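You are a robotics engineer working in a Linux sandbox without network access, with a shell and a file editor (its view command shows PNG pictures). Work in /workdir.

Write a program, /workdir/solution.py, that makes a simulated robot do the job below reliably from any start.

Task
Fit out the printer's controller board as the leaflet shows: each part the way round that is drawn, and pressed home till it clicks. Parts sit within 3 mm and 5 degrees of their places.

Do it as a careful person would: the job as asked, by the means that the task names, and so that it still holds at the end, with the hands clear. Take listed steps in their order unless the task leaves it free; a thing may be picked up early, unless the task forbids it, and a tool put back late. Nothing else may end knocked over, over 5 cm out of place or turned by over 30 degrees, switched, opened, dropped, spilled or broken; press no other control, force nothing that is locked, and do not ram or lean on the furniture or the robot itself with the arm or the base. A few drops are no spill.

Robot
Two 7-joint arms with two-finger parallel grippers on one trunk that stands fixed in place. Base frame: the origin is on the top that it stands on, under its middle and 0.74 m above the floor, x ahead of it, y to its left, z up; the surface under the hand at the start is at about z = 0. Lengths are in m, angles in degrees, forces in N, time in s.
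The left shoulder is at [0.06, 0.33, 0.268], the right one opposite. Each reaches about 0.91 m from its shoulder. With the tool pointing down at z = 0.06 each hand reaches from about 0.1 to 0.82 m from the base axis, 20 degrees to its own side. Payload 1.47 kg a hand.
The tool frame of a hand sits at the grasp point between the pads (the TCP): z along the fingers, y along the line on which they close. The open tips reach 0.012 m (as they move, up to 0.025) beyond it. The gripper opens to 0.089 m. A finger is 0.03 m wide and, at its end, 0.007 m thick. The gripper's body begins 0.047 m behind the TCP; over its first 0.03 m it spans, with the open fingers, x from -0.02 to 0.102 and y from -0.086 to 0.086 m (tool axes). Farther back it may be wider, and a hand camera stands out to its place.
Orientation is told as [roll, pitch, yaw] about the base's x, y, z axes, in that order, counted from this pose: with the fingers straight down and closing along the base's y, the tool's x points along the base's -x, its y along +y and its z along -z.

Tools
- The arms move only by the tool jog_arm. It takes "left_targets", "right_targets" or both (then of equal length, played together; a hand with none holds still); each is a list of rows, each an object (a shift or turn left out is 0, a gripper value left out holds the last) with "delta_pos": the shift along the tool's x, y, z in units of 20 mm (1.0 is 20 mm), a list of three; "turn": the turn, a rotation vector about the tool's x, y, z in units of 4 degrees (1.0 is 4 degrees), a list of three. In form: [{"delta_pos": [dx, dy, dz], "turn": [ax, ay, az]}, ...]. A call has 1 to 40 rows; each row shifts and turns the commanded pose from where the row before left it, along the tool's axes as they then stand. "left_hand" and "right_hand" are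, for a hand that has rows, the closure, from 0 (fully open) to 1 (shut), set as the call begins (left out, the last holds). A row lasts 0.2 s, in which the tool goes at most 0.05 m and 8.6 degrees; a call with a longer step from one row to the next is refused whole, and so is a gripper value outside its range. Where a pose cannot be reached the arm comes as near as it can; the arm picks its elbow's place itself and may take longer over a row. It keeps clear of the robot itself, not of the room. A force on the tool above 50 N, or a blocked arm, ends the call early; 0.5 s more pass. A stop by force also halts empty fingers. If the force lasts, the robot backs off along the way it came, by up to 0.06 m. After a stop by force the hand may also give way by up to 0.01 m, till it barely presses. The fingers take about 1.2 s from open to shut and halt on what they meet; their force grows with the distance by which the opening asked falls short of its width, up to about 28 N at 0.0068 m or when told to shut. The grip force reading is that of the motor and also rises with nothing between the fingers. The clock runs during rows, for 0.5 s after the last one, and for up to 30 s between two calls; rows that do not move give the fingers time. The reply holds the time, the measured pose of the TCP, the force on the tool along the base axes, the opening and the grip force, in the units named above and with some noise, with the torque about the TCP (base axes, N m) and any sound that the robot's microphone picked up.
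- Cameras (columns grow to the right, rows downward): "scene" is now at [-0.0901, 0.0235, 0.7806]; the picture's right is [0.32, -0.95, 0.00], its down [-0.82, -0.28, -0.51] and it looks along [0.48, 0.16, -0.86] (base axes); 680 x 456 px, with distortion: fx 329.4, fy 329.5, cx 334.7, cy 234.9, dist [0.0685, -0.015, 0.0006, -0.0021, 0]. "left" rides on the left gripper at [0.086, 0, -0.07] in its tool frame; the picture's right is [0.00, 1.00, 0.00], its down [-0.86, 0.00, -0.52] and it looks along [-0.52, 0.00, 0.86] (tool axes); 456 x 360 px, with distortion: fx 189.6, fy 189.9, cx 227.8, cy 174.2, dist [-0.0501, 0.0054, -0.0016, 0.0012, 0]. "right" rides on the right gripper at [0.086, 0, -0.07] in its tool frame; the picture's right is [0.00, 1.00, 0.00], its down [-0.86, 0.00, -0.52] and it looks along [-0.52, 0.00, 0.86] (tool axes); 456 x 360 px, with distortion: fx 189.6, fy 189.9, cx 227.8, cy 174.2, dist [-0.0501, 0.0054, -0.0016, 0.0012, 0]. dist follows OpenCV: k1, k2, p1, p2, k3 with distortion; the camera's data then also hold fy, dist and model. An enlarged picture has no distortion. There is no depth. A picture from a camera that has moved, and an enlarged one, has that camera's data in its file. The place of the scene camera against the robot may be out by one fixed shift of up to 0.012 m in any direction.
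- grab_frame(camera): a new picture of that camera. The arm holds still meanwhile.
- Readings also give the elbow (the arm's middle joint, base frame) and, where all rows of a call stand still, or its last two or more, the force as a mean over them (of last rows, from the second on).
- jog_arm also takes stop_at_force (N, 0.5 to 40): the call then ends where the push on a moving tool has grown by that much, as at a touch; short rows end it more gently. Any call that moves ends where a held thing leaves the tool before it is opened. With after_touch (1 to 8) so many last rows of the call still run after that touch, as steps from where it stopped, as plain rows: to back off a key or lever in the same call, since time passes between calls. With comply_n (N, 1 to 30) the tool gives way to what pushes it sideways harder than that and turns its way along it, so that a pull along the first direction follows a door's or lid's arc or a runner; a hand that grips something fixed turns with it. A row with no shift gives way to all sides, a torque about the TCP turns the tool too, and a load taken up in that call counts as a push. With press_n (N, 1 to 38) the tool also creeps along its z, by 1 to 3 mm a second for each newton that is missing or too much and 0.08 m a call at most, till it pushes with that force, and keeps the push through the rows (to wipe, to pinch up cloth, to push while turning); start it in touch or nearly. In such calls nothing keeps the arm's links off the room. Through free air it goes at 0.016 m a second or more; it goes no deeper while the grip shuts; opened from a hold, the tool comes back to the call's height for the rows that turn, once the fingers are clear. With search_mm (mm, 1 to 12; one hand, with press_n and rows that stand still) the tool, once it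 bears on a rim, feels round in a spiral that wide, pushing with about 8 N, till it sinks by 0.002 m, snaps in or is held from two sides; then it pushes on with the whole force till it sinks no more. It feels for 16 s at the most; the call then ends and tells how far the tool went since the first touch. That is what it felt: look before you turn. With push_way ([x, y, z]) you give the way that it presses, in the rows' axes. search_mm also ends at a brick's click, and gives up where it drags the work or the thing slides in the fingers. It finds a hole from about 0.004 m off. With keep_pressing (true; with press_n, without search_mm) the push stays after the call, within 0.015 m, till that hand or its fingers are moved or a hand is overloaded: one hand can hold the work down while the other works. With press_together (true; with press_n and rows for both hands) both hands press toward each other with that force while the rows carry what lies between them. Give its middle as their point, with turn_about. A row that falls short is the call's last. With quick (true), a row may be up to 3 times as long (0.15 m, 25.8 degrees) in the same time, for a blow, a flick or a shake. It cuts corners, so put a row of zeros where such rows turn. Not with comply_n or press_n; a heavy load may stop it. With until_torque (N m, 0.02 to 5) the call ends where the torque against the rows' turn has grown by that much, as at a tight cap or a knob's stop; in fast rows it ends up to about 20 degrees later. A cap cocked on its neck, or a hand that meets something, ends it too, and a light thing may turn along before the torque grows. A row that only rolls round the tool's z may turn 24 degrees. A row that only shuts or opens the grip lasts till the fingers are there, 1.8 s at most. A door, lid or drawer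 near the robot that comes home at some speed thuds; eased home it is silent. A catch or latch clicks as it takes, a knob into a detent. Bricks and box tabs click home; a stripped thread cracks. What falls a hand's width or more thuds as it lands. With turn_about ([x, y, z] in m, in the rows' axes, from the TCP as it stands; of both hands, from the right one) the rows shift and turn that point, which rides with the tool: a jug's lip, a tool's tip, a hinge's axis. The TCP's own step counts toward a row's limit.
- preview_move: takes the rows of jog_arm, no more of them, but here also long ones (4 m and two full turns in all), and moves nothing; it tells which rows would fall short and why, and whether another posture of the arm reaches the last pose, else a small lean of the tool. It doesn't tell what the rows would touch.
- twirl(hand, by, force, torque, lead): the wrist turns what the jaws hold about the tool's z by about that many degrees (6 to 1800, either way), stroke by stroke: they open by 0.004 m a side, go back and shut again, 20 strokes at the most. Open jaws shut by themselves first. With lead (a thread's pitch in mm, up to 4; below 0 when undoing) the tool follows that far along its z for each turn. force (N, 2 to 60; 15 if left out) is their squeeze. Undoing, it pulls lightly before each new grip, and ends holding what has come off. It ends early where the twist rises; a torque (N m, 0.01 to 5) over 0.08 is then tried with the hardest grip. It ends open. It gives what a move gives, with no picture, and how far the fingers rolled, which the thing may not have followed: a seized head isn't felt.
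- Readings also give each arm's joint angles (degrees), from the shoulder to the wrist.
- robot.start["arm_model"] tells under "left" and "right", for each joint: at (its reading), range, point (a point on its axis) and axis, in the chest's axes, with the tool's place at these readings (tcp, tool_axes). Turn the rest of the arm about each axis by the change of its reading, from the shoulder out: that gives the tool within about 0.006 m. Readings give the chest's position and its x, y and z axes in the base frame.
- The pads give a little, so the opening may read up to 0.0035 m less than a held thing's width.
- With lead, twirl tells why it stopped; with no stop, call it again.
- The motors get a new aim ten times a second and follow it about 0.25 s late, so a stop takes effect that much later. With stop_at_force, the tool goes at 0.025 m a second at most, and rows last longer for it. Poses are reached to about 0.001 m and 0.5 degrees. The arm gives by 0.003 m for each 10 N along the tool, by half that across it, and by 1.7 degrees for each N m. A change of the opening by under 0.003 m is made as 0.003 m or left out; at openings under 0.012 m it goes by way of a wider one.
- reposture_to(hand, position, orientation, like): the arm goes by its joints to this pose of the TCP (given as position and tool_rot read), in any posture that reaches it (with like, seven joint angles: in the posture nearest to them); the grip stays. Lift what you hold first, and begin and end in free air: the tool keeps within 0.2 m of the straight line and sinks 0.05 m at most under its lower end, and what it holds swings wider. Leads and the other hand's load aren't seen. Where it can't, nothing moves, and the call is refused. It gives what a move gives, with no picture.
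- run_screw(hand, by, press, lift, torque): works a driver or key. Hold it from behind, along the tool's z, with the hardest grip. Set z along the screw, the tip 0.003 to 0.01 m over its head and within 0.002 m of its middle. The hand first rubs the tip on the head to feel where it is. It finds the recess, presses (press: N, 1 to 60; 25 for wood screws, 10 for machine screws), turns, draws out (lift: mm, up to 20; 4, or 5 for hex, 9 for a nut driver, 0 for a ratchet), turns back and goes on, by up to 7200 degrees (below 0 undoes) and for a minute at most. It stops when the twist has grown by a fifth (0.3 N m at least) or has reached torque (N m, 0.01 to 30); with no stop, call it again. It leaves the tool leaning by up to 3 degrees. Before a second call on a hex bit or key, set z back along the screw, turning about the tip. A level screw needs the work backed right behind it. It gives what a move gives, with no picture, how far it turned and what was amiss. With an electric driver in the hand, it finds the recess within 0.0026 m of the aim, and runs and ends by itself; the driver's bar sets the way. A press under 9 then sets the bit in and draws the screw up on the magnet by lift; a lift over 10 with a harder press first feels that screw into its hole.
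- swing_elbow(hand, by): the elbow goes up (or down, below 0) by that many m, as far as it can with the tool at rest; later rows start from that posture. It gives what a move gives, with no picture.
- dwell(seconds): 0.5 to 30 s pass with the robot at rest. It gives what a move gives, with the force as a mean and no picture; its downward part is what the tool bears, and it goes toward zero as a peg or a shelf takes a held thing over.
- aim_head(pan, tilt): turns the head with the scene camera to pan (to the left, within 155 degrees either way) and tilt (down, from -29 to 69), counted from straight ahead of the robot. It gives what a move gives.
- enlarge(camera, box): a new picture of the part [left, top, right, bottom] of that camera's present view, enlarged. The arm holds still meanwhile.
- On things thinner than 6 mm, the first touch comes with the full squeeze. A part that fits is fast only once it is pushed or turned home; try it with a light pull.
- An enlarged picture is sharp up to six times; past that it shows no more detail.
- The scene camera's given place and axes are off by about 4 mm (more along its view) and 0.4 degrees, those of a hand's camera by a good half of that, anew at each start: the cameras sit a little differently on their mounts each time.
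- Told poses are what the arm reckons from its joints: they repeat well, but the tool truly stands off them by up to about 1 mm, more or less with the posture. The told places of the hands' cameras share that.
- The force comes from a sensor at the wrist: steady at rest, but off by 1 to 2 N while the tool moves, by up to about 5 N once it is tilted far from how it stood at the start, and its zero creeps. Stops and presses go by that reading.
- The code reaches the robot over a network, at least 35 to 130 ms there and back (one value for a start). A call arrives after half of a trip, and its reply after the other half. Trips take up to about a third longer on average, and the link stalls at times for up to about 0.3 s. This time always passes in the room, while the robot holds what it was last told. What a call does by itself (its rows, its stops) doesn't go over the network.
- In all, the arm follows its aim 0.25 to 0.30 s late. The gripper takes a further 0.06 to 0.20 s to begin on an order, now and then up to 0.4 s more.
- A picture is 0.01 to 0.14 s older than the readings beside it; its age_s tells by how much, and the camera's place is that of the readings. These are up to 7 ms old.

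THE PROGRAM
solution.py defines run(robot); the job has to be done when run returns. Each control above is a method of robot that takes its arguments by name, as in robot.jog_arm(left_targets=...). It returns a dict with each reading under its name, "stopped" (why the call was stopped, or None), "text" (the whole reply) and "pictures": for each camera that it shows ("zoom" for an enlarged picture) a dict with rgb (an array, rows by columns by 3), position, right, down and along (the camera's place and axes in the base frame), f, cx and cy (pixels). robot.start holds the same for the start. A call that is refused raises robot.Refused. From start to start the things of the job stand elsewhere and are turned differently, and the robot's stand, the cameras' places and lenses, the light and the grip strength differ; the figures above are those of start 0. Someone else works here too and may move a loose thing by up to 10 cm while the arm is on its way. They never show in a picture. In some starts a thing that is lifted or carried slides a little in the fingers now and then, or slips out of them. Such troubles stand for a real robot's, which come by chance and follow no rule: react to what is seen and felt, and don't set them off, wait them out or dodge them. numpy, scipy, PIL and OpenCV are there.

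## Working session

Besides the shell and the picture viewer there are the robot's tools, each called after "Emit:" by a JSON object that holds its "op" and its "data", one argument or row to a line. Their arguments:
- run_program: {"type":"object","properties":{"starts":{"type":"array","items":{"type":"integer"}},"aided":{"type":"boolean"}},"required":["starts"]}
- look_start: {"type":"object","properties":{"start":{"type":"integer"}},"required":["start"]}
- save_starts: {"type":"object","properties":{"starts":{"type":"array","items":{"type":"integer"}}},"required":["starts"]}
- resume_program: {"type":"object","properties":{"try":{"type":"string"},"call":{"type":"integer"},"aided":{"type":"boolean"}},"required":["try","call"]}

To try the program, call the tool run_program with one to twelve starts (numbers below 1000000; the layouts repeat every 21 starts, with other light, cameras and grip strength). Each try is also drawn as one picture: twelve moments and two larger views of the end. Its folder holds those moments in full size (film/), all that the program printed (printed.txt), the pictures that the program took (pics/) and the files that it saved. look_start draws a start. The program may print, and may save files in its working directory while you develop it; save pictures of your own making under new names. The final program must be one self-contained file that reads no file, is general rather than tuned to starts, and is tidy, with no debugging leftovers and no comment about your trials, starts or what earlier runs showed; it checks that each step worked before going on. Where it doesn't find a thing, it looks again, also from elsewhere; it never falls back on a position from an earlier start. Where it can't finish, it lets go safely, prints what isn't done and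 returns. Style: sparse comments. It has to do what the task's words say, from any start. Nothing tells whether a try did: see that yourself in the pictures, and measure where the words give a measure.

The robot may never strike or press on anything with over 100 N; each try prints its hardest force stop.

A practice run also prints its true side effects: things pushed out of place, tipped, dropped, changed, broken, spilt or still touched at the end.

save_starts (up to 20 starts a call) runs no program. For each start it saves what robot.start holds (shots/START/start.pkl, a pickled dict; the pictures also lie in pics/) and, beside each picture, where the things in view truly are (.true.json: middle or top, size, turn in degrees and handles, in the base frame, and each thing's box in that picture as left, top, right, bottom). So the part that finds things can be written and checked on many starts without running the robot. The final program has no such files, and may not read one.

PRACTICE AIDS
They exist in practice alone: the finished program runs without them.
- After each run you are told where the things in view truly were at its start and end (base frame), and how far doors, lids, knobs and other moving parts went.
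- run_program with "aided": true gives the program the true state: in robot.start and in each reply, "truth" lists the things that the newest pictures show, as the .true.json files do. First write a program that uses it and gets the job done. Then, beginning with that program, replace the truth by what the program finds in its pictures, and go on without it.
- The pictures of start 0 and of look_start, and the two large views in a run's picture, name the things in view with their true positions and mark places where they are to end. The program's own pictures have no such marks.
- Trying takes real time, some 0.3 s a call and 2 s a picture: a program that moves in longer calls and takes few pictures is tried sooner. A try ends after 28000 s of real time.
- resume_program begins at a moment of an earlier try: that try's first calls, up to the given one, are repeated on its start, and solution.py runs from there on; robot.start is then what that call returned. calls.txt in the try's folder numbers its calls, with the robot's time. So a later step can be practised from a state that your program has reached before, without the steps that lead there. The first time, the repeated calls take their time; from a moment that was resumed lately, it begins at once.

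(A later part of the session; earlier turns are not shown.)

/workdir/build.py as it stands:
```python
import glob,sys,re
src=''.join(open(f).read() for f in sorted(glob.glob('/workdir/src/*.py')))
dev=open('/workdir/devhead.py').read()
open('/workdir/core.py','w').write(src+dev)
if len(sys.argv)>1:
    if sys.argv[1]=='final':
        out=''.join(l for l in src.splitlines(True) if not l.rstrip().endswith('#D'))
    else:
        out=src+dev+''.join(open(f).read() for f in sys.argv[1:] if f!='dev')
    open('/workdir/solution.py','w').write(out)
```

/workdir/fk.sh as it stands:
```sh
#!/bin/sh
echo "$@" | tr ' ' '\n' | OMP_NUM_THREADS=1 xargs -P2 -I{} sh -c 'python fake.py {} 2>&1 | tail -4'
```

```bash
cd /workdir && grep -B2 -A2 TROUBLE tmp/fake9.log | cut -c1-160 | head -50; export OMP_NUM_THREADS=1; timeout 560 ./fk.sh 0 1 2 3 4 5 7 8 10 11 12 13 14 15 16 17 18 19 | sed 's/.* T /T /'
```

```text
    . 208s c140 rep l [87.5 -12.9 -26.6 135.5 94.3 -5.1 -16.9] off 0.00 [392.9 -74.5 288.7]
    . 211s c141 rep l [95.0 -26.9 -37.0 154.7 158.9 -49.3 -66.9] off 0.00 [185.9 206.3 132.8]
211s c142 TROUBLE the driver can not be taken up from here
211s c143 way driver [172.7 196.0 7.5] right open 32.40 20.40 tilt 0.00
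    . 214s c144 rep l [70.0 -21.9 -24.7 116.5 105.9 17.2 -66.9] off 0.00 [473.3 -42.3 567.6]
--
387s c259 == narrow terminal 1 real 13
387s c259 way narrow terminal [10.8 -231.4 6.8] right open 28.14 16.14 tilt 15.00
387s c259 TROUBLE there is no clear way for the arm
389s c261 way narrow terminal [10.8 -231.4 6.8] right open 34.20 22.20 tilt 30.00
389s c261 TROUBLE there is no clear way for the arm
390s c262 way narrow terminal [10.8 -231.4 6.8] left open 28.14 16.14 tilt 15.00
    . 392s c263 rep r [-9.3 -26.2 2.5 94.4 1.5 110.4 63.6] off 0.00 [348.3 -354.0 508.0]
--
    . 706s c471 rep l [43.7 2.6 1.4 72.3 -0.9 104.1 -28.3] off 0.00 [385.5 9.9 476.9]
    . 708s c472 rep l [20.0 -12.0 0.0 40.0 0.0 150.0 -28.3] off 0.00 [217.3 272.8 660.3]
708s c472 TROUBLE there is no clear way for the arm
708s c472 way pillar [148.0 -430.0 18.0] right open 26.98 14.98 tilt 0.00
    . 710s c473 rep r [44.8 10.3 -45.1 46.9 -60.5 122.4 -55.8] off 0.00 [398.5 -492.8 699.7]
T 847 lay 3 trouble 0 follow 0 zmax 0.30 bent 14
T 807 lay 6 trouble 0 follow 1 zmax 0.24 bent 0
T 795 lay 4 trouble 0 follow 0 zmax 0.24 bent 0
T 779 lay 2 trouble 0 follow 0 zmax 0.27 bent 1
T 759 lay 2 trouble 0 follow 0 zmax 0.22 bent 0
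T 740 lay 0 trouble 0 follow 0 zmax 0.23 bent 0
T 779 lay 3 trouble 0 follow 0 zmax 0.24 bent 0
T 750 lay 2 trouble 0 follow 0 zmax 0.25 bent 0
T 733 lay 1 trouble 0 follow 0 zmax 0.31 bent 0
T 907 lay 7 trouble 0 follow 0 zmax 0.24 bent 1
T 862 lay 6 trouble 0 follow 0 zmax 0.23 bent 1
T 838 lay 5 trouble 0 follow 0 zmax 0.23 bent 2
T 795 lay 2 trouble 0 follow 0 zmax 0.22 bent 0
T 736 lay 2 trouble 0 follow 0 zmax 0.22 bent 0
T 817 lay 3 trouble 0 follow 0 zmax 0.21 bent 1
T 798 lay 2 trouble 2 follow 0 zmax 0.27 bent 3
T 815 lay 3 trouble 1 follow 0 zmax 0.68 bent 10
T 803 lay 3 trouble 0 follow 0 zmax 0.22 bent 0
```

```bash
cd /workdir && for s in 16 17 18 19; do grep -B2 TROUBLE tmp/fake$s.log | grep -v " rep " | cut -c1-160; done; python build.py x17.py; export OMP_NUM_THREADS=1; cp -r tmp/world0.pkl tmp/w0.bak; mkdir -p tmp/worlds_bak; cp tmp/world*.pkl tmp/worlds_bak/; (timeout 3000 python t10.py 0 1 2 3 4 5 6 7 8 9 10 11 12 13 14 15 16 17 18 19 > tmp/t10.txt 2>&1 &)
```

```text
711s c481 TROUBLE there is no clear way for the arm
711s c481 way pillar [20.1 165.3 18.0] left open 26.99 14.99 tilt 0.00
711s c481 TROUBLE there is no clear way for the arm
386s c257 FITTED narrow terminal [] [390.9 343.1 54.2] 126.11
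386s c257 == narrow terminal 1 real 14
386s c257 TROUBLE there is no way to take up a narrow terminal
```

Emit:
{"op": "run_program", "data": {
  "starts": [21,26,31,35,36,37,38,39,40,32],
  "aided": true
}}

```text
start 21: the program ran to its end; ended at 252 s after 79 calls; force stops 0; side effects: none; picture: runs/034_start21/film.png
truly, at the start (base frame, m): controller board middle [0.267, 0.364, 0.044], turned 119.0 degrees; pillar middle [0.205, 0.255, 0.018], turned 119.0 degrees; pillar middle [0.1, 0.194, 0.018], turned -23.0 degrees; yellow relay middle [0.115, 0.062, 0.008], turned 46.0 degrees; motor driver middle [0.423, 0.111, 0.008], turned -46.0 degrees; motor driver middle [0.668, 0.531, 0.008], turned 116.0 degrees; wide terminal middle [0.55, 0.244, 0.007], turned 76.0 degrees; motor driver middle [0.51, 0.3, 0.008], turned -135.0 degrees; motor driver middle [0.272, 0.165, 0.008], turned 120.0 degrees; blue fuse middle [0.066, 0.138, 0.002], turned -71.0 degrees; blue fuse middle [0.335, 0.175, 0.002], turned -95.0 degrees; radio module middle [0.209, 0.097, 0.008], turned 172.0 degrees; motor driver middle [0.621, 0.572, 0.008], turned 163.0 degrees; narrow terminal middle [0.186, 0.138, 0.007], turned -130.0 degrees; narrow terminal middle [0.35, -0.053, 0.007], turned 72.0 degrees; memory card middle [0.235, -0.024, 0.02], turned -146.0 degrees
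truly, at the end (base frame, m): controller board middle [0.267, 0.364, 0.044], turned 119.0 degrees; pillar middle [0.205, 0.255, 0.018], turned 119.0 degrees; pillar middle [0.1, 0.194, 0.018], turned -23.0 degrees; yellow relay middle [0.115, 0.062, 0.008], turned 46.0 degrees; motor driver middle [0.423, 0.111, 0.008], turned -46.0 degrees; motor driver middle [0.668, 0.531, 0.008], turned 116.0 degrees; wide terminal middle [0.55, 0.244, 0.007], turned 76.0 degrees; motor driver middle [0.51, 0.3, 0.008], turned -135.0 degrees; motor driver middle [0.272, 0.165, 0.008], turned 120.0 degrees; blue fuse middle [0.066, 0.138, 0.002], turned -71.0 degrees; blue fuse middle [0.335, 0.175, 0.002], turned -95.0 degrees; radio module middle [0.209, 0.097, 0.008], turned 172.0 degrees; motor driver middle [0.621, 0.572, 0.008], turned 163.0 degrees; narrow terminal middle [0.186, 0.138, 0.007], turned -130.0 degrees; narrow terminal middle [0.35, -0.053, 0.007], turned 72.0 degrees; memory card middle [0.289, 0.347, 0.043], turned -14.0 degrees

start 26: the program ran to its end; ended at 511 s after 269 calls; force stops 0; side effects: none; picture: runs/034_start26/film.png
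truly, at the start (base frame, m): controller board middle [0.283, 0.251, 0.044], turned -117.0 degrees; pillar middle [0.291, -0.067, 0.018], turned -98.0 degrees; pillar middle [0.071, 0.064, 0.018], turned -170.0 degrees; yellow relay middle [0.395, 0.054, 0.008], turned -40.0 degrees; motor driver middle [0.657, 0.472, 0.008], turned 166.0 degrees; motor driver middle [0.478, 0.294, 0.008], turned 0.0 degrees; wide terminal middle [0.324, 0.52, 0.007], turned 34.0 degrees; motor driver middle [0.452, 0.39, 0.008], turned -8.0 degrees; motor driver middle [0.683, 0.425, 0.008], turned -104.0 degrees; blue fuse middle [0.456, 0.218, 0.002], turned -43.0 degrees; blue fuse middle [0.534, 0.244, 0.002], turned 170.0 degrees; radio module middle [0.443, 0.17, 0.008], turned 48.0 degrees; motor driver middle [0.374, 0.125, 0.008], turned -132.0 degrees; narrow terminal middle [0.07, 0.168, 0.007], turned -85.0 degrees; narrow terminal middle [0.146, 0.102, 0.007], turned -113.0 degrees; memory card middle [0.188, -0.046, 0.02], turned -127.0 degrees
truly, at the end (base frame, m): controller board middle [0.283, 0.251, 0.044], turned -117.0 degrees; pillar middle [0.291, -0.067, 0.018], turned -98.0 degrees; pillar middle [0.071, 0.064, 0.018], turned -170.0 degrees; yellow relay middle [0.395, 0.054, 0.008], turned -40.0 degrees; motor driver middle [0.657, 0.472, 0.008], turned 166.0 degrees; motor driver middle [0.478, 0.294, 0.008], turned 0.0 degrees; wide terminal middle [0.324, 0.52, 0.007], turned 34.0 degrees; motor driver middle [0.452, 0.39, 0.008], turned -8.0 degrees; motor driver middle [0.683, 0.425, 0.008], turned -104.0 degrees; blue fuse middle [0.129, 0.364, 0.002], turned -167.0 degrees; blue fuse middle [0.235, 0.249, 0.053], turned -117.0 degrees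; radio module middle [0.443, 0.17, 0.008], turned 48.0 degrees; motor driver middle [0.374, 0.125, 0.008], turned -132.0 degrees; narrow terminal middle [0.07, 0.168, 0.007], turned -85.0 degrees; narrow terminal middle [0.146, 0.102, 0.007], turned -113.0 degrees; memory card middle [0.31, 0.312, 0.058], turned -116.0 degrees

start 31: the program ran to its end; ended at 1086 s after 541 calls; force stops 0; side effects: none; picture: runs/034_start31/film.png
truly, at the start (base frame, m): controller board middle [0.41, 0.296, 0.044], turned -139.0 degrees; pillar middle [0.258, 0.359, 0.018], turned 73.0 degrees; pillar middle [0.624, 0.363, 0.018], turned 17.0 degrees; yellow relay middle [0.397, 0.008, 0.008], turned 140.0 degrees; motor driver middle [0.245, 0.463, 0.008], turned -167.0 degrees; motor driver middle [0.529, 0.463, 0.008], turned -180.0 degrees; wide terminal middle [0.651, 0.281, 0.007], turned 106.0 degrees; motor driver middle [0.379, 0.115, 0.008], turned 161.0 degrees; motor driver middle [0.486, 0.184, 0.008], turned -106.0 degrees; blue fuse middle [0.452, -0.082, 0.002], turned 160.0 degrees; blue fuse middle [0.297, -0.067, 0.002], turned 131.0 degrees; radio module middle [0.273, 0.22, 0.008], turned -76.0 degrees; motor driver middle [0.555, 0.415, 0.008], turned -155.0 degrees; narrow terminal middle [0.335, 0.016, 0.007], turned -8.0 degrees; narrow terminal middle [0.438, 0.162, 0.007], turned 124.0 degrees; fan bridge middle [0.566, 0.524, 0.009], turned 134.0 degrees
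truly, at the end (base frame, m): controller board middle [0.41, 0.296, 0.044], turned -139.0 degrees; pillar middle [0.258, 0.359, 0.018], turned 73.0 degrees; pillar middle [0.624, 0.363, 0.018], turned 17.0 degrees; yellow relay middle [0.397, 0.008, 0.008], turned 140.0 degrees; motor driver middle [0.245, 0.463, 0.008], turned -167.0 degrees; motor driver middle [0.529, 0.463, 0.008], turned -180.0 degrees; wide terminal middle [0.651, 0.281, 0.007], turned 106.0 degrees; motor driver middle [0.379, 0.115, 0.008], turned 161.0 degrees; motor driver middle [0.486, 0.184, 0.008], turned -106.0 degrees; blue fuse middle [0.364, 0.312, 0.053], turned -139.0 degrees; blue fuse middle [0.344, 0.295, 0.054], turned -138.0 degrees; radio module middle [0.273, 0.22, 0.008], turned -76.0 degrees; motor driver middle [0.555, 0.415, 0.008], turned -155.0 degrees; narrow terminal middle [0.335, 0.016, 0.007], turned -8.0 degrees; narrow terminal middle [0.438, 0.162, 0.007], turned 124.0 degrees; fan bridge middle [0.566, 0.524, 0.009], turned 134.0 degrees

start 35: the program ran to its end; ended at 1208 s after 615 calls; force stops 0; side effects: none; picture: runs/034_start35/film.png
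truly, at the start (base frame, m): controller board middle [0.278, 0.19, 0.044], turned -135.0 degrees; pillar middle [0.074, 0.045, 0.018], turned 156.0 degrees; pillar middle [-0.007, 0.1, 0.018], turned 136.0 degrees; yellow relay middle [0.106, 0.1, 0.008], turned 115.0 degrees; motor driver middle [0.316, 0.377, 0.008], turned 86.0 degrees; motor driver middle [0.497, 0.423, 0.008], turned -14.0 degrees; wide terminal middle [0.413, 0.159, 0.007], turned -103.0 degrees; motor driver middle [0.381, 0.3, 0.008], turned -30.0 degrees; motor driver middle [0.51, 0.342, 0.008], turned 109.0 degrees; blue fuse middle [0.501, 0.152, 0.002], turned -126.0 degrees; blue fuse middle [0.275, 0.047, 0.002], turned 168.0 degrees; radio module middle [0.268, -0.067, 0.008], turned -105.0 degrees; motor driver middle [0.233, 0.344, 0.008], turned 134.0 degrees; narrow terminal middle [0.164, -0.174, 0.007], turned 57.0 degrees; narrow terminal middle [0.326, -0.029, 0.007], turned -172.0 degrees; memory card middle [0.135, -0.016, 0.02], turned -132.0 degrees
truly, at the end (base frame, m): controller board middle [0.278, 0.19, 0.044], turned -135.0 degrees; pillar middle [0.074, 0.045, 0.018], turned 156.0 degrees; pillar middle [-0.007, 0.1, 0.018], turned 136.0 degrees; yellow relay middle [0.106, 0.1, 0.008], turned 115.0 degrees; motor driver middle [0.316, 0.377, 0.008], turned 86.0 degrees; motor driver middle [0.497, 0.423, 0.008], turned -14.0 degrees; wide terminal middle [0.413, 0.159, 0.007], turned -103.0 degrees; motor driver middle [0.381, 0.3, 0.008], turned -29.0 degrees; motor driver middle [0.51, 0.342, 0.008], turned 109.0 degrees; blue fuse middle [0.231, 0.203, 0.054], turned 44.0 degrees; blue fuse middle [0.213, 0.185, 0.054], turned 45.0 degrees; radio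 module middle [0.267, -0.07, 0.008], turned -112.0 degrees; motor driver middle [0.233, 0.344, 0.008], turned 134.0 degrees; narrow terminal middle [0.164, -0.174, 0.007], turned 57.0 degrees; narrow terminal middle [0.326, -0.029, 0.007], turned -172.0 degrees; memory card middle [0.322, 0.239, 0.059], turned -135.0 degrees

start 36: the program ran to its end; ended at 2861 s after 1197 calls; force stops 1, the hardest at 50 N; side effects: none; picture: runs/034_start36/film.png
truly, at the start (base frame, m): controller board middle [0.403, 0.276, 0.044], turned -135.0 degrees; pillar middle [0.614, 0.258, 0.018], turned 158.0 degrees; pillar middle [0.471, 0.08, 0.018], turned 15.0 degrees; yellow relay middle [0.313, 0.149, 0.008], turned 30.0 degrees; motor driver middle [0.61, 0.536, 0.008], turned -138.0 degrees; motor driver middle [0.335, 0.374, 0.008], turned 47.0 degrees; wide terminal middle [0.375, 0.432, 0.007], turned 42.0 degrees; motor driver middle [0.549, 0.204, 0.008], turned -35.0 degrees; motor driver middle [0.475, 0.621, 0.008], turned -27.0 degrees; blue fuse middle [0.212, 0.167, 0.002], turned 167.0 degrees; blue fuse middle [0.365, 0.037, 0.002], turned 159.0 degrees; radio module middle [0.391, 0.093, 0.008], turned 8.0 degrees; motor driver middle [0.54, 0.44, 0.008], turned -24.0 degrees; narrow terminal middle [0.258, 0.284, 0.007], turned 61.0 degrees; narrow terminal middle [0.259, 0.01, 0.007], turned -106.0 degrees; memory card middle [0.187, 0.034, 0.02], turned -127.0 degrees
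truly, at the end (base frame, m): controller board middle [0.403, 0.276, 0.044], turned -135.0 degrees; pillar middle [0.614, 0.258, 0.018], turned 158.0 degrees; pillar middle [0.471, 0.08, 0.018], turned 15.0 degrees; yellow relay middle [0.313, 0.149, 0.008], turned 30.0 degrees; motor driver middle [0.61, 0.536, 0.008], turned -138.0 degrees; motor driver middle [0.335, 0.374, 0.008], turned 47.0 degrees; wide terminal middle [0.375, 0.432, 0.007], turned 42.0 degrees; motor driver middle [0.549, 0.204, 0.008], turned -35.0 degrees; motor driver middle [0.475, 0.621, 0.008], turned -27.0 degrees; blue fuse middle [0.356, 0.289, 0.054], turned 44.0 degrees; blue fuse middle [0.338, 0.27, 0.055], turned 45.0 degrees; radio module middle [0.391, 0.093, 0.008], turned 8.0 degrees; motor driver middle [0.54, 0.44, 0.008], turned -24.0 degrees; narrow terminal middle [0.258, 0.284, 0.007], turned 61.0 degrees; narrow terminal middle [0.259, 0.01, 0.007], turned -106.0 degrees; memory card middle [0.482, 0.328, 0.043], turned -79.0 degrees

start 37: the program ran to its end; ended at 1934 s after 843 calls; force stops 0; side effects: none; picture: runs/034_start37/film.png
truly, at the start (base frame, m): controller board middle [0.34, 0.281, 0.044], turned -127.0 degrees; pillar middle [0.437, 0.139, 0.018], turned 162.0 degrees; pillar middle [0.477, 0.349, 0.018], turned -120.0 degrees; yellow relay middle [0.134, 0.198, 0.008], turned 156.0 degrees; motor driver middle [0.272, 0.439, 0.008], turned -143.0 degrees; motor driver middle [0.446, 0.422, 0.008], turned 159.0 degrees; wide terminal middle [0.425, 0.484, 0.007], turned -34.0 degrees; motor driver middle [0.545, 0.621, 0.008], turned -59.0 degrees; motor driver middle [0.663, 0.364, 0.008], turned -110.0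 degrees; blue fuse middle [0.2, 0.341, 0.002], turned -111.0 degrees; blue fuse middle [0.21, 0.167, 0.002], turned -2.0 degrees; radio module middle [0.131, 0.01, 0.008], turned 140.0 degrees; motor driver middle [0.506, 0.23, 0.008], turned 22.0 degrees; narrow terminal middle [0.091, -0.034, 0.007], turned -143.0 degrees; narrow terminal middle [0.242, 0.106, 0.007], turned -36.0 degrees; memory card middle [0.301, 0.023, 0.02], turned -135.0 degrees
truly, at the end (base frame, m): controller board middle [0.34, 0.281, 0.044], turned -127.0 degrees; pillar middle [0.437, 0.139, 0.018], turned 162.0 degrees; pillar middle [0.477, 0.349, 0.018], turned -120.0 degrees; yellow relay middle [0.134, 0.198, 0.008], turned 156.0 degrees; motor driver middle [0.272, 0.439, 0.008], turned -143.0 degrees; motor driver middle [0.446, 0.422, 0.008], turned 159.0 degrees; wide terminal middle [0.425, 0.484, 0.007], turned -34.0 degrees; motor driver middle [0.545, 0.621, 0.008], turned -59.0 degrees; motor driver middle [0.663, 0.364, 0.008], turned -110.0 degrees; blue fuse middle [0.276, 0.266, 0.054], turned -126.0 degrees; blue fuse middle [0.292, 0.287, 0.053], turned 53.0 degrees; radio module middle [0.131, 0.01, 0.008], turned 140.0 degrees; motor driver middle [0.506, 0.23, 0.008], turned 22.0 degrees; narrow terminal middle [0.091, -0.034, 0.007], turned -143.0 degrees; narrow terminal middle [0.242, 0.106, 0.007], turned -36.0 degrees; memory card middle [0.364, 0.341, 0.051], turned 25.0 degrees

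start 38: the program ran to its end; ended at 347 s after 154 calls; force stops 0; side effects: none; picture: runs/034_start38/film.png
truly, at the start (base frame, m): controller board middle [0.258, 0.168, 0.044], turned 43.0 degrees; pillar middle [0.431, 0.092, 0.018], turned 75.0 degrees; pillar middle [0.018, 0.167, 0.018], turned -15.0 degrees; yellow relay middle [0.326, -0.036, 0.008], turned 149.0 degrees; motor driver middle [0.613, 0.262, 0.008], turned -102.0 degrees; motor driver middle [0.403, 0.297, 0.008], turned 158.0 degrees; wide terminal middle [0.32, 0.308, 0.007], turned -45.0 degrees; motor driver middle [0.364, 0.049, 0.008], turned -47.0 degrees; motor driver middle [0.54, 0.394, 0.008], turned -115.0 degrees; blue fuse middle [0.076, -0.124, 0.002], turned 126.0 degrees; blue fuse middle [0.166, 0.246, 0.002], turned -179.0 degrees; radio module middle [0.106, -0.007, 0.008], turned 114.0 degrees; motor driver middle [0.427, 0.449, 0.008], turned -174.0 degrees; narrow terminal middle [0.171, 0.033, 0.007], turned 25.0 degrees; narrow terminal middle [0.24, -0.203, 0.007], turned -122.0 degrees; memory card middle [0.189, -0.063, 0.02], turned -136.0 degrees
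truly, at the end (base frame, m): controller board middle [0.256, 0.17, 0.044], turned 43.0 degrees; pillar middle [0.431, 0.092, 0.018], turned 75.0 degrees; pillar middle [0.018, 0.167, 0.018], turned -15.0 degrees; yellow relay middle [0.326, -0.036, 0.008], turned 149.0 degrees; motor driver middle [0.613, 0.262, 0.008], turned -102.0 degrees; motor driver middle [0.403, 0.297, 0.008], turned 158.0 degrees; wide terminal middle [0.32, 0.308, 0.007], turned -45.0 degrees; motor driver middle [0.364, 0.049, 0.008], turned -47.0 degrees; motor driver middle [0.54, 0.394, 0.008], turned -115.0 degrees; blue fuse middle [0.076, -0.124, 0.002], turned 126.0 degrees; blue fuse middle [0.166, 0.246, 0.002], turned -179.0 degrees; radio module middle [0.106, -0.007, 0.008], turned 114.0 degrees; motor driver middle [0.427, 0.449, 0.008], turned -174.0 degrees; narrow terminal middle [0.171, 0.033, 0.007], turned 25.0 degrees; narrow terminal middle [0.24, -0.203, 0.007], turned -122.0 degrees; memory card middle [0.274, 0.151, 0.054], turned 155.0 degrees

start 39: the program ran to its end; ended at 990 s after 468 calls; force stops 0; side effects: none; picture: runs/034_start39/film.png
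truly, at the start (base frame, m): controller board middle [0.335, 0.347, 0.044], turned 126.0 degrees; pillar middle [0.186, 0.187, 0.018], turned -91.0 degrees; pillar middle [0.096, 0.189, 0.018], turned 69.0 degrees; yellow relay middle [0.415, 0.093, 0.008], turned -38.0 degrees; motor driver middle [0.363, 0.508, 0.008], turned -111.0 degrees; motor driver middle [0.731, 0.408, 0.008], turned 165.0 degrees; wide terminal middle [0.509, 0.386, 0.007], turned -69.0 degrees; motor driver middle [0.387, 0.178, 0.008], turned 123.0 degrees; motor driver middle [0.491, 0.48, 0.008], turned 163.0 degrees; blue fuse middle [0.275, -0.077, 0.002], turned 98.0 degrees; blue fuse middle [0.213, 0.08, 0.002], turned 9.0 degrees; radio module middle [0.445, 0.177, 0.008], turned -128.0 degrees; motor driver middle [0.178, 0.279, 0.008], turned 168.0 degrees; narrow terminal middle [0.265, -0.149, 0.007], turned 36.0 degrees; narrow terminal middle [0.059, -0.044, 0.007], turned 118.0 degrees; memory card middle [0.232, -0.016, 0.02], turned -135.0 degrees
truly, at the end (base frame, m): controller board middle [0.335, 0.347, 0.044], turned 126.0 degrees; pillar middle [0.186, 0.187, 0.018], turned -91.0 degrees; pillar middle [0.096, 0.189, 0.018], turned 69.0 degrees; yellow relay middle [0.415, 0.093, 0.008], turned -38.0 degrees; motor driver middle [0.363, 0.508, 0.008], turned -111.0 degrees; motor driver middle [0.731, 0.408, 0.008], turned 165.0 degrees; wide terminal middle [0.509, 0.386, 0.007], turned -69.0 degrees; motor driver middle [0.387, 0.178, 0.008], turned 123.0 degrees; motor driver middle [0.491, 0.48, 0.008], turned 163.0 degrees; blue fuse middle [0.355, 0.392, 0.053], turned -53.0 degrees; blue fuse middle [0.339, 0.412, 0.053], turned 127.0 degrees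; radio module middle [0.445, 0.177, 0.008], turned -128.0 degrees; motor driver middle [0.178, 0.279, 0.008], turned 168.0 degrees; narrow terminal middle [0.265, -0.149, 0.007], turned 36.0 degrees; narrow terminal middle [0.059, -0.044, 0.007], turned 118.0 degrees; memory card middle [0.378, 0.297, 0.059], turned 125.0 degrees

start 40: the program ran to its end; ended at 2033 s after 935 calls; force stops 0; side effects: none; picture: runs/034_start40/film.png
truly, at the start (base frame, m): controller board middle [0.402, 0.296, 0.044], turned -135.0 degrees; pillar middle [0.216, 0.165, 0.018], turned -7.0 degrees; pillar middle [0.483, 0.206, 0.018], turned -165.0 degrees; yellow relay middle [0.218, 0.268, 0.008], turned -43.0 degrees; motor driver middle [0.773, 0.389, 0.008], turned 9.0 degrees; motor driver middle [0.281, 0.344, 0.008], turned 143.0 degrees; wide terminal middle [0.58, 0.234, 0.007], turned -48.0 degrees; motor driver middle [0.562, 0.422, 0.008], turned 165.0 degrees; motor driver middle [0.303, 0.473, 0.008], turned -141.0 degrees; blue fuse middle [0.339, -0.042, 0.002], turned -2.0 degrees; blue fuse middle [0.16, 0.013, 0.002], turned -169.0 degrees; radio module middle [0.279, 0.14, 0.008], turned 109.0 degrees; motor driver middle [0.616, 0.43, 0.008], turned 148.0 degrees; narrow terminal middle [0.183, 0.09, 0.007], turned -148.0 degrees; narrow terminal middle [0.29, -0.067, 0.007], turned 141.0 degrees; memory card middle [0.323, -0.004, 0.02], turned -136.0 degrees
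truly, at the end (base frame, m): controller board middle [0.402, 0.296, 0.044], turned -135.0 degrees; pillar middle [0.216, 0.165, 0.018], turned -7.0 degrees; pillar middle [0.483, 0.206, 0.018], turned -165.0 degrees; yellow relay middle [0.25, 0.332, 0.008], turned -41.0 degrees; motor driver middle [0.773, 0.389, 0.008], turned 9.0 degrees; motor driver middle [0.281, 0.344, 0.008], turned 143.0 degrees; wide terminal middle [0.58, 0.234, 0.007], turned -48.0 degrees; motor driver middle [0.562, 0.422, 0.008], turned 165.0 degrees; motor driver middle [0.303, 0.473, 0.008], turned -141.0 degrees; radio module middle [0.279, 0.14, 0.008], turned 109.0 degrees; motor driver middle [0.616, 0.43, 0.008], turned 148.0 degrees; narrow terminal middle [0.183, 0.09, 0.007], turned -148.0 degrees; narrow terminal middle [0.29, -0.067, 0.007], turned 141.0 degrees; fan bridge middle [0.572, 0.598, 0.009], turned 12.0 degrees

start 32: the program ran to its end; ended at 825 s after 413 calls; force stops 0; side effects: none; picture: runs/034_start32/film.png
truly, at the start (base frame, m): controller board middle [0.362, 0.458, 0.044], turned 135.0 degrees; pillar middle [0.18, 0.132, 0.018], turned 167.0 degrees; pillar middle [0.329, 0.264, 0.018], turned -101.0 degrees; yellow relay middle [0.108, 0.197, 0.008], turned -177.0 degrees; motor driver middle [0.445, 0.525, 0.008], turned -85.0 degrees; motor driver middle [0.482, 0.372, 0.008], turned -17.0 degrees; wide terminal middle [0.604, 0.41, 0.007], turned 180.0 degrees; motor driver middle [0.545, 0.292, 0.008], turned 55.0 degrees; motor driver middle [0.316, 0.22, 0.008], turned -6.0 degrees; blue fuse middle [0.265, 0.274, 0.002], turned 176.0 degrees; blue fuse middle [0.232, 0.338, 0.002], turned -125.0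 degrees; radio module middle [0.246, 0.191, 0.008], turned 21.0 degrees; motor driver middle [0.533, 0.405, 0.008], turned 148.0 degrees; narrow terminal middle [0.423, 0.309, 0.007], turned 99.0 degrees; narrow terminal middle [0.212, -0.036, 0.007], turned 132.0 degrees; memory card middle [0.26, 0.078, 0.02], turned -131.0 degrees
truly, at the end (base frame, m): controller board middle [0.362, 0.458, 0.044], turned 135.0 degrees; pillar middle [0.18, 0.132, 0.018], turned 167.0 degrees; pillar middle [0.329, 0.264, 0.018], turned -101.0 degrees; yellow relay middle [0.108, 0.197, 0.008], turned -177.0 degrees; motor driver middle [0.445, 0.525, 0.008], turned -85.0 degrees; motor driver middle [0.482, 0.372, 0.008], turned -17.0 degrees; wide terminal middle [0.604, 0.41, 0.007], turned 180.0 degrees; motor driver middle [0.545, 0.292, 0.008], turned 55.0 degrees; motor driver middle [0.316, 0.22, 0.008], turned -6.0 degrees; blue fuse middle [0.356, 0.523, 0.053], turned -44.0 degrees; blue fuse middle [0.374, 0.504, 0.054], turned 135.0 degrees; radio module middle [0.246, 0.191, 0.008], turned 21.0 degrees; motor driver middle [0.533, 0.405, 0.008], turned 148.0 degrees; narrow terminal middle [0.423, 0.309, 0.007], turned 99.0 degrees; narrow terminal middle [0.212, -0.036, 0.007], turned 132.0 degrees; memory card middle [0.412, 0.414, 0.058], turned 135.0 degrees
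```

```bash
cd /workdir; cat tmp/t10.txt; for s in 21 26 31 35 36 37 38 39 40 32; do echo "== $s"; grep -h "CRASH\|GIVEUP\|FITTED\|END real\|Error" runs/034_start$s/log.txt | cut -c1-140; done
```

```text
0 55s low pill0.85 radi0.87 pill0.93
1 43s low fuse0.62 fuse0.75 boar9.00 FALSE wide terminal 1.21 [ 0.88 -0.21] FALSE radio 0.54 [ 0.42 -0.13] FALSE driver 0.50 [0.45 0.28] MISS pillar [0.29, 0.07] MISS pillar [0.319, -0.168] MISS relay [0.215, 0.13] MISS driver [0.539, -0.073] MISS driver [0.819, 0.092] MISS wide terminal [0.755, 0.035] MISS driver [0.645, 0.098] MISS driver [0.642, -0.117] MISS radio [0.403, 0.105] MISS driver [0.722, -0.075] MISS narrow terminal [0.329, 0.048] MISS narrow terminal [0.2, -0.001]
2 53s low radi0.66 pill0.83 pill0.93
3 203s low radi0.71 pill0.83 pill0.88
4 146s low pill0.82 radi0.88 pill0.94
5 55s low radi0.80 pill0.85 pill0.89
6 287s low pill0.88 pill0.89 radi1.17
7 168s low radi0.79 pill0.91 pill0.93
8 56s low pill0.89 pill0.90 radi0.98
9 43s low boar9.00 card9.00 FALSE wide terminal 0.94 [0.37 0.67] FALSE radio 0.52 [0.23 0.12] MISS pillar [0.148, -0.43] MISS pillar [0.369, -0.105] MISS relay [0.26, -0.315] MISS driver [0.175, 0.195] MISS driver [0.407, 0.003] MISS wide terminal [0.238, 0.134] MISS driver [0.226, 0.086] MISS driver [0.229, -0.002] MISS fuse [0.177, -0.279] MISS fuse [0.344, -0.253] MISS radio [0.39, -0.329] MISS driver [0.139, 0.075] MISS narrow terminal [0.011, -0.231] MISS narrow terminal [0.352, -0.163]
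10 72s low pill0.84 pill0.99 radi1.05
11 35s low pill0.81 boar9.00 card9.00 FALSE wide terminal 1.18 [ 0.3  -0.41] FALSE driver 0.62 [0.26 0.27] FALSE driver 0.53 [0.23 0.33] MISS pillar [0.329, 0.264] MISS relay [0.108, 0.197] MISS driver [0.445, 0.525] MISS driver [0.482, 0.372] MISS wide terminal [0.604, 0.41] MISS driver [0.545, 0.292] MISS driver [0.316, 0.22] MISS fuse [0.265, 0.274] MISS fuse [0.232, 0.338] MISS radio [0.246, 0.191] MISS driver [0.533, 0.405] MISS narrow terminal [0.423, 0.308] MISS narrow terminal [0.212, -0.036]
12 37s low radi0.83 pill0.87 pill0.94
13 42s low radi0.82 pill0.85 pill0.88
14 107s low radi0.62 pill0.75 pill0.82 MISS fuse [0.501, 0.152]
15 135s low pill0.90 pill0.98 driv1.30 FALSE radio 0.66 [ 0.72 -0.22] MISS radio [0.391, 0.093]
16 68s low pill0.86 pill0.90 driv1.06 FALSE narrow terminal 1.13 [0.54 0.12] MISS narrow terminal [0.091, -0.034]
17 44s low radi0.86 pill0.90 pill0.98
18 48s low pill0.82 pill0.88 radi0.97 FALSE driver 1.25 [0.71 0.4 ] MISS driver [0.731, 0.408]
19 50s low radi0.86 pill0.86 pill0.87
== 21
252s c79 CRASH Traceback (most recent call last):
numpy.exceptions.AxisError: axis 1 is out of bounds for array of dimension 1
252s c79 END real 1562
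== 26
356s c178 FITTED card [('memory card', [0.31, 0.312, 0.058], -116.0, 1)] [309.9 313.0 58.2] -116.48
506s c262 FITTED fuse [('blue fuse', [0.235, 0.249, 0.053], -117.0, 1)] [236.5 247.7 53.6] -116.60
511s c264 CRASH Traceback (most recent call last):
numpy.exceptions.AxisError: axis 1 is out of bounds for array of dimension 1
511s c264 END real 2547
== 31
564s c254 FITTED card [('memory card', [0.457, 0.343, 0.058], -139.0, 1)] [457.3 343.0 58.2] -139.02
912s c441 FITTED fuse [('blue fuse', [0.364, 0.312, 0.053], -139.0, 1)] [364.7 312.4 53.3] -138.88
1079s c536 FITTED fuse [('blue fuse', [0.344, 0.295, 0.054], -138.0, 1)] [344.6 294.9 53.3] -138.88
1086s c539 END real 4200
== 35
306s c156 FITTED card [('memory card', [0.322, 0.239, 0.059], -135.0, 1)] [322.7 239.2 57.9] -135.52
482s c262 FITTED fuse [('blue fuse', [0.231, 0.203, 0.054], 44.0, 2)] [230.9 203.5 53.4] 44.40
1204s c599 FITTED fuse [('blue fuse', [0.213, 0.185, 0.054], 45.0, 2)] [213.4 183.7 53.3] -135.68
1208s c601 END real 4472
== 36
2525s c1010 GIVEUP the card has to be looked at anew
2714s c1114 FITTED fuse [('blue fuse', [0.356, 0.289, 0.054], 45.0, 2)] [356.6 288.0 53.2] -134.96
2857s c1196 FITTED fuse [('blue fuse', [0.338, 0.27, 0.055], 45.0, 1)] [338.0 269.7 53.0] -134.81
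2861s c1197 END real 8918
== 37
1513s c628 GIVEUP there is no way to take up a card
1738s c728 FITTED fuse [('blue fuse', [0.292, 0.287, 0.053], 53.0, 1)] [291.6 287.6 53.8] -126.72
1929s c831 FITTED fuse [('blue fuse', [0.276, 0.266, 0.054], -126.0, 1)] [277.5 265.9 54.1] -126.80
1934s c833 END real 6907
== 38
347s c154 CRASH Traceback (most recent call last):
numpy.exceptions.AxisError: axis 1 is out of bounds for array of dimension 1
347s c154 END real 1899
== 39
363s c177 FITTED card [('memory card', [0.378, 0.297, 0.059], 125.0, 1)] [377.4 297.3 58.6] 126.56
643s c315 FITTED fuse [('blue fuse', [0.355, 0.392, 0.053], -53.0, 0)] [355.9 391.7 53.7] -53.53
986s c466 FITTED fuse [('blue fuse', [0.339, 0.412, 0.053], 127.0, 0)] [340.5 412.8 53.7] -53.56
990s c468 END real 4374
== 40
659s c315 FITTED card [('memory card', [0.446, 0.346, 0.058], -134.0, 0)] [446.4 346.2 57.7] -135.39
844s c424 FITTED fuse [('blue fuse', [0.355, 0.31, 0.054], -135.0, 2)] [355.7 308.8 53.2] -135.47
2024s c926 GIVEUP no fuse is to be seen
2033s c930 END real 6861
== 32
649s c301 FITTED card [('memory card', [0.412, 0.414, 0.058], 135.0, 2)] [410.3 414.5 57.9] 135.34
731s c354 FITTED fuse [('blue fuse', [0.374, 0.504, 0.054], 136.0, 1)] [375.5 505.2 53.3] 135.24
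817s c409 FITTED fuse [('blue fuse', [0.356, 0.523, 0.053], -44.0, 1)] [356.9 523.7 53.2] -44.85
825s c413 END real 3898
```

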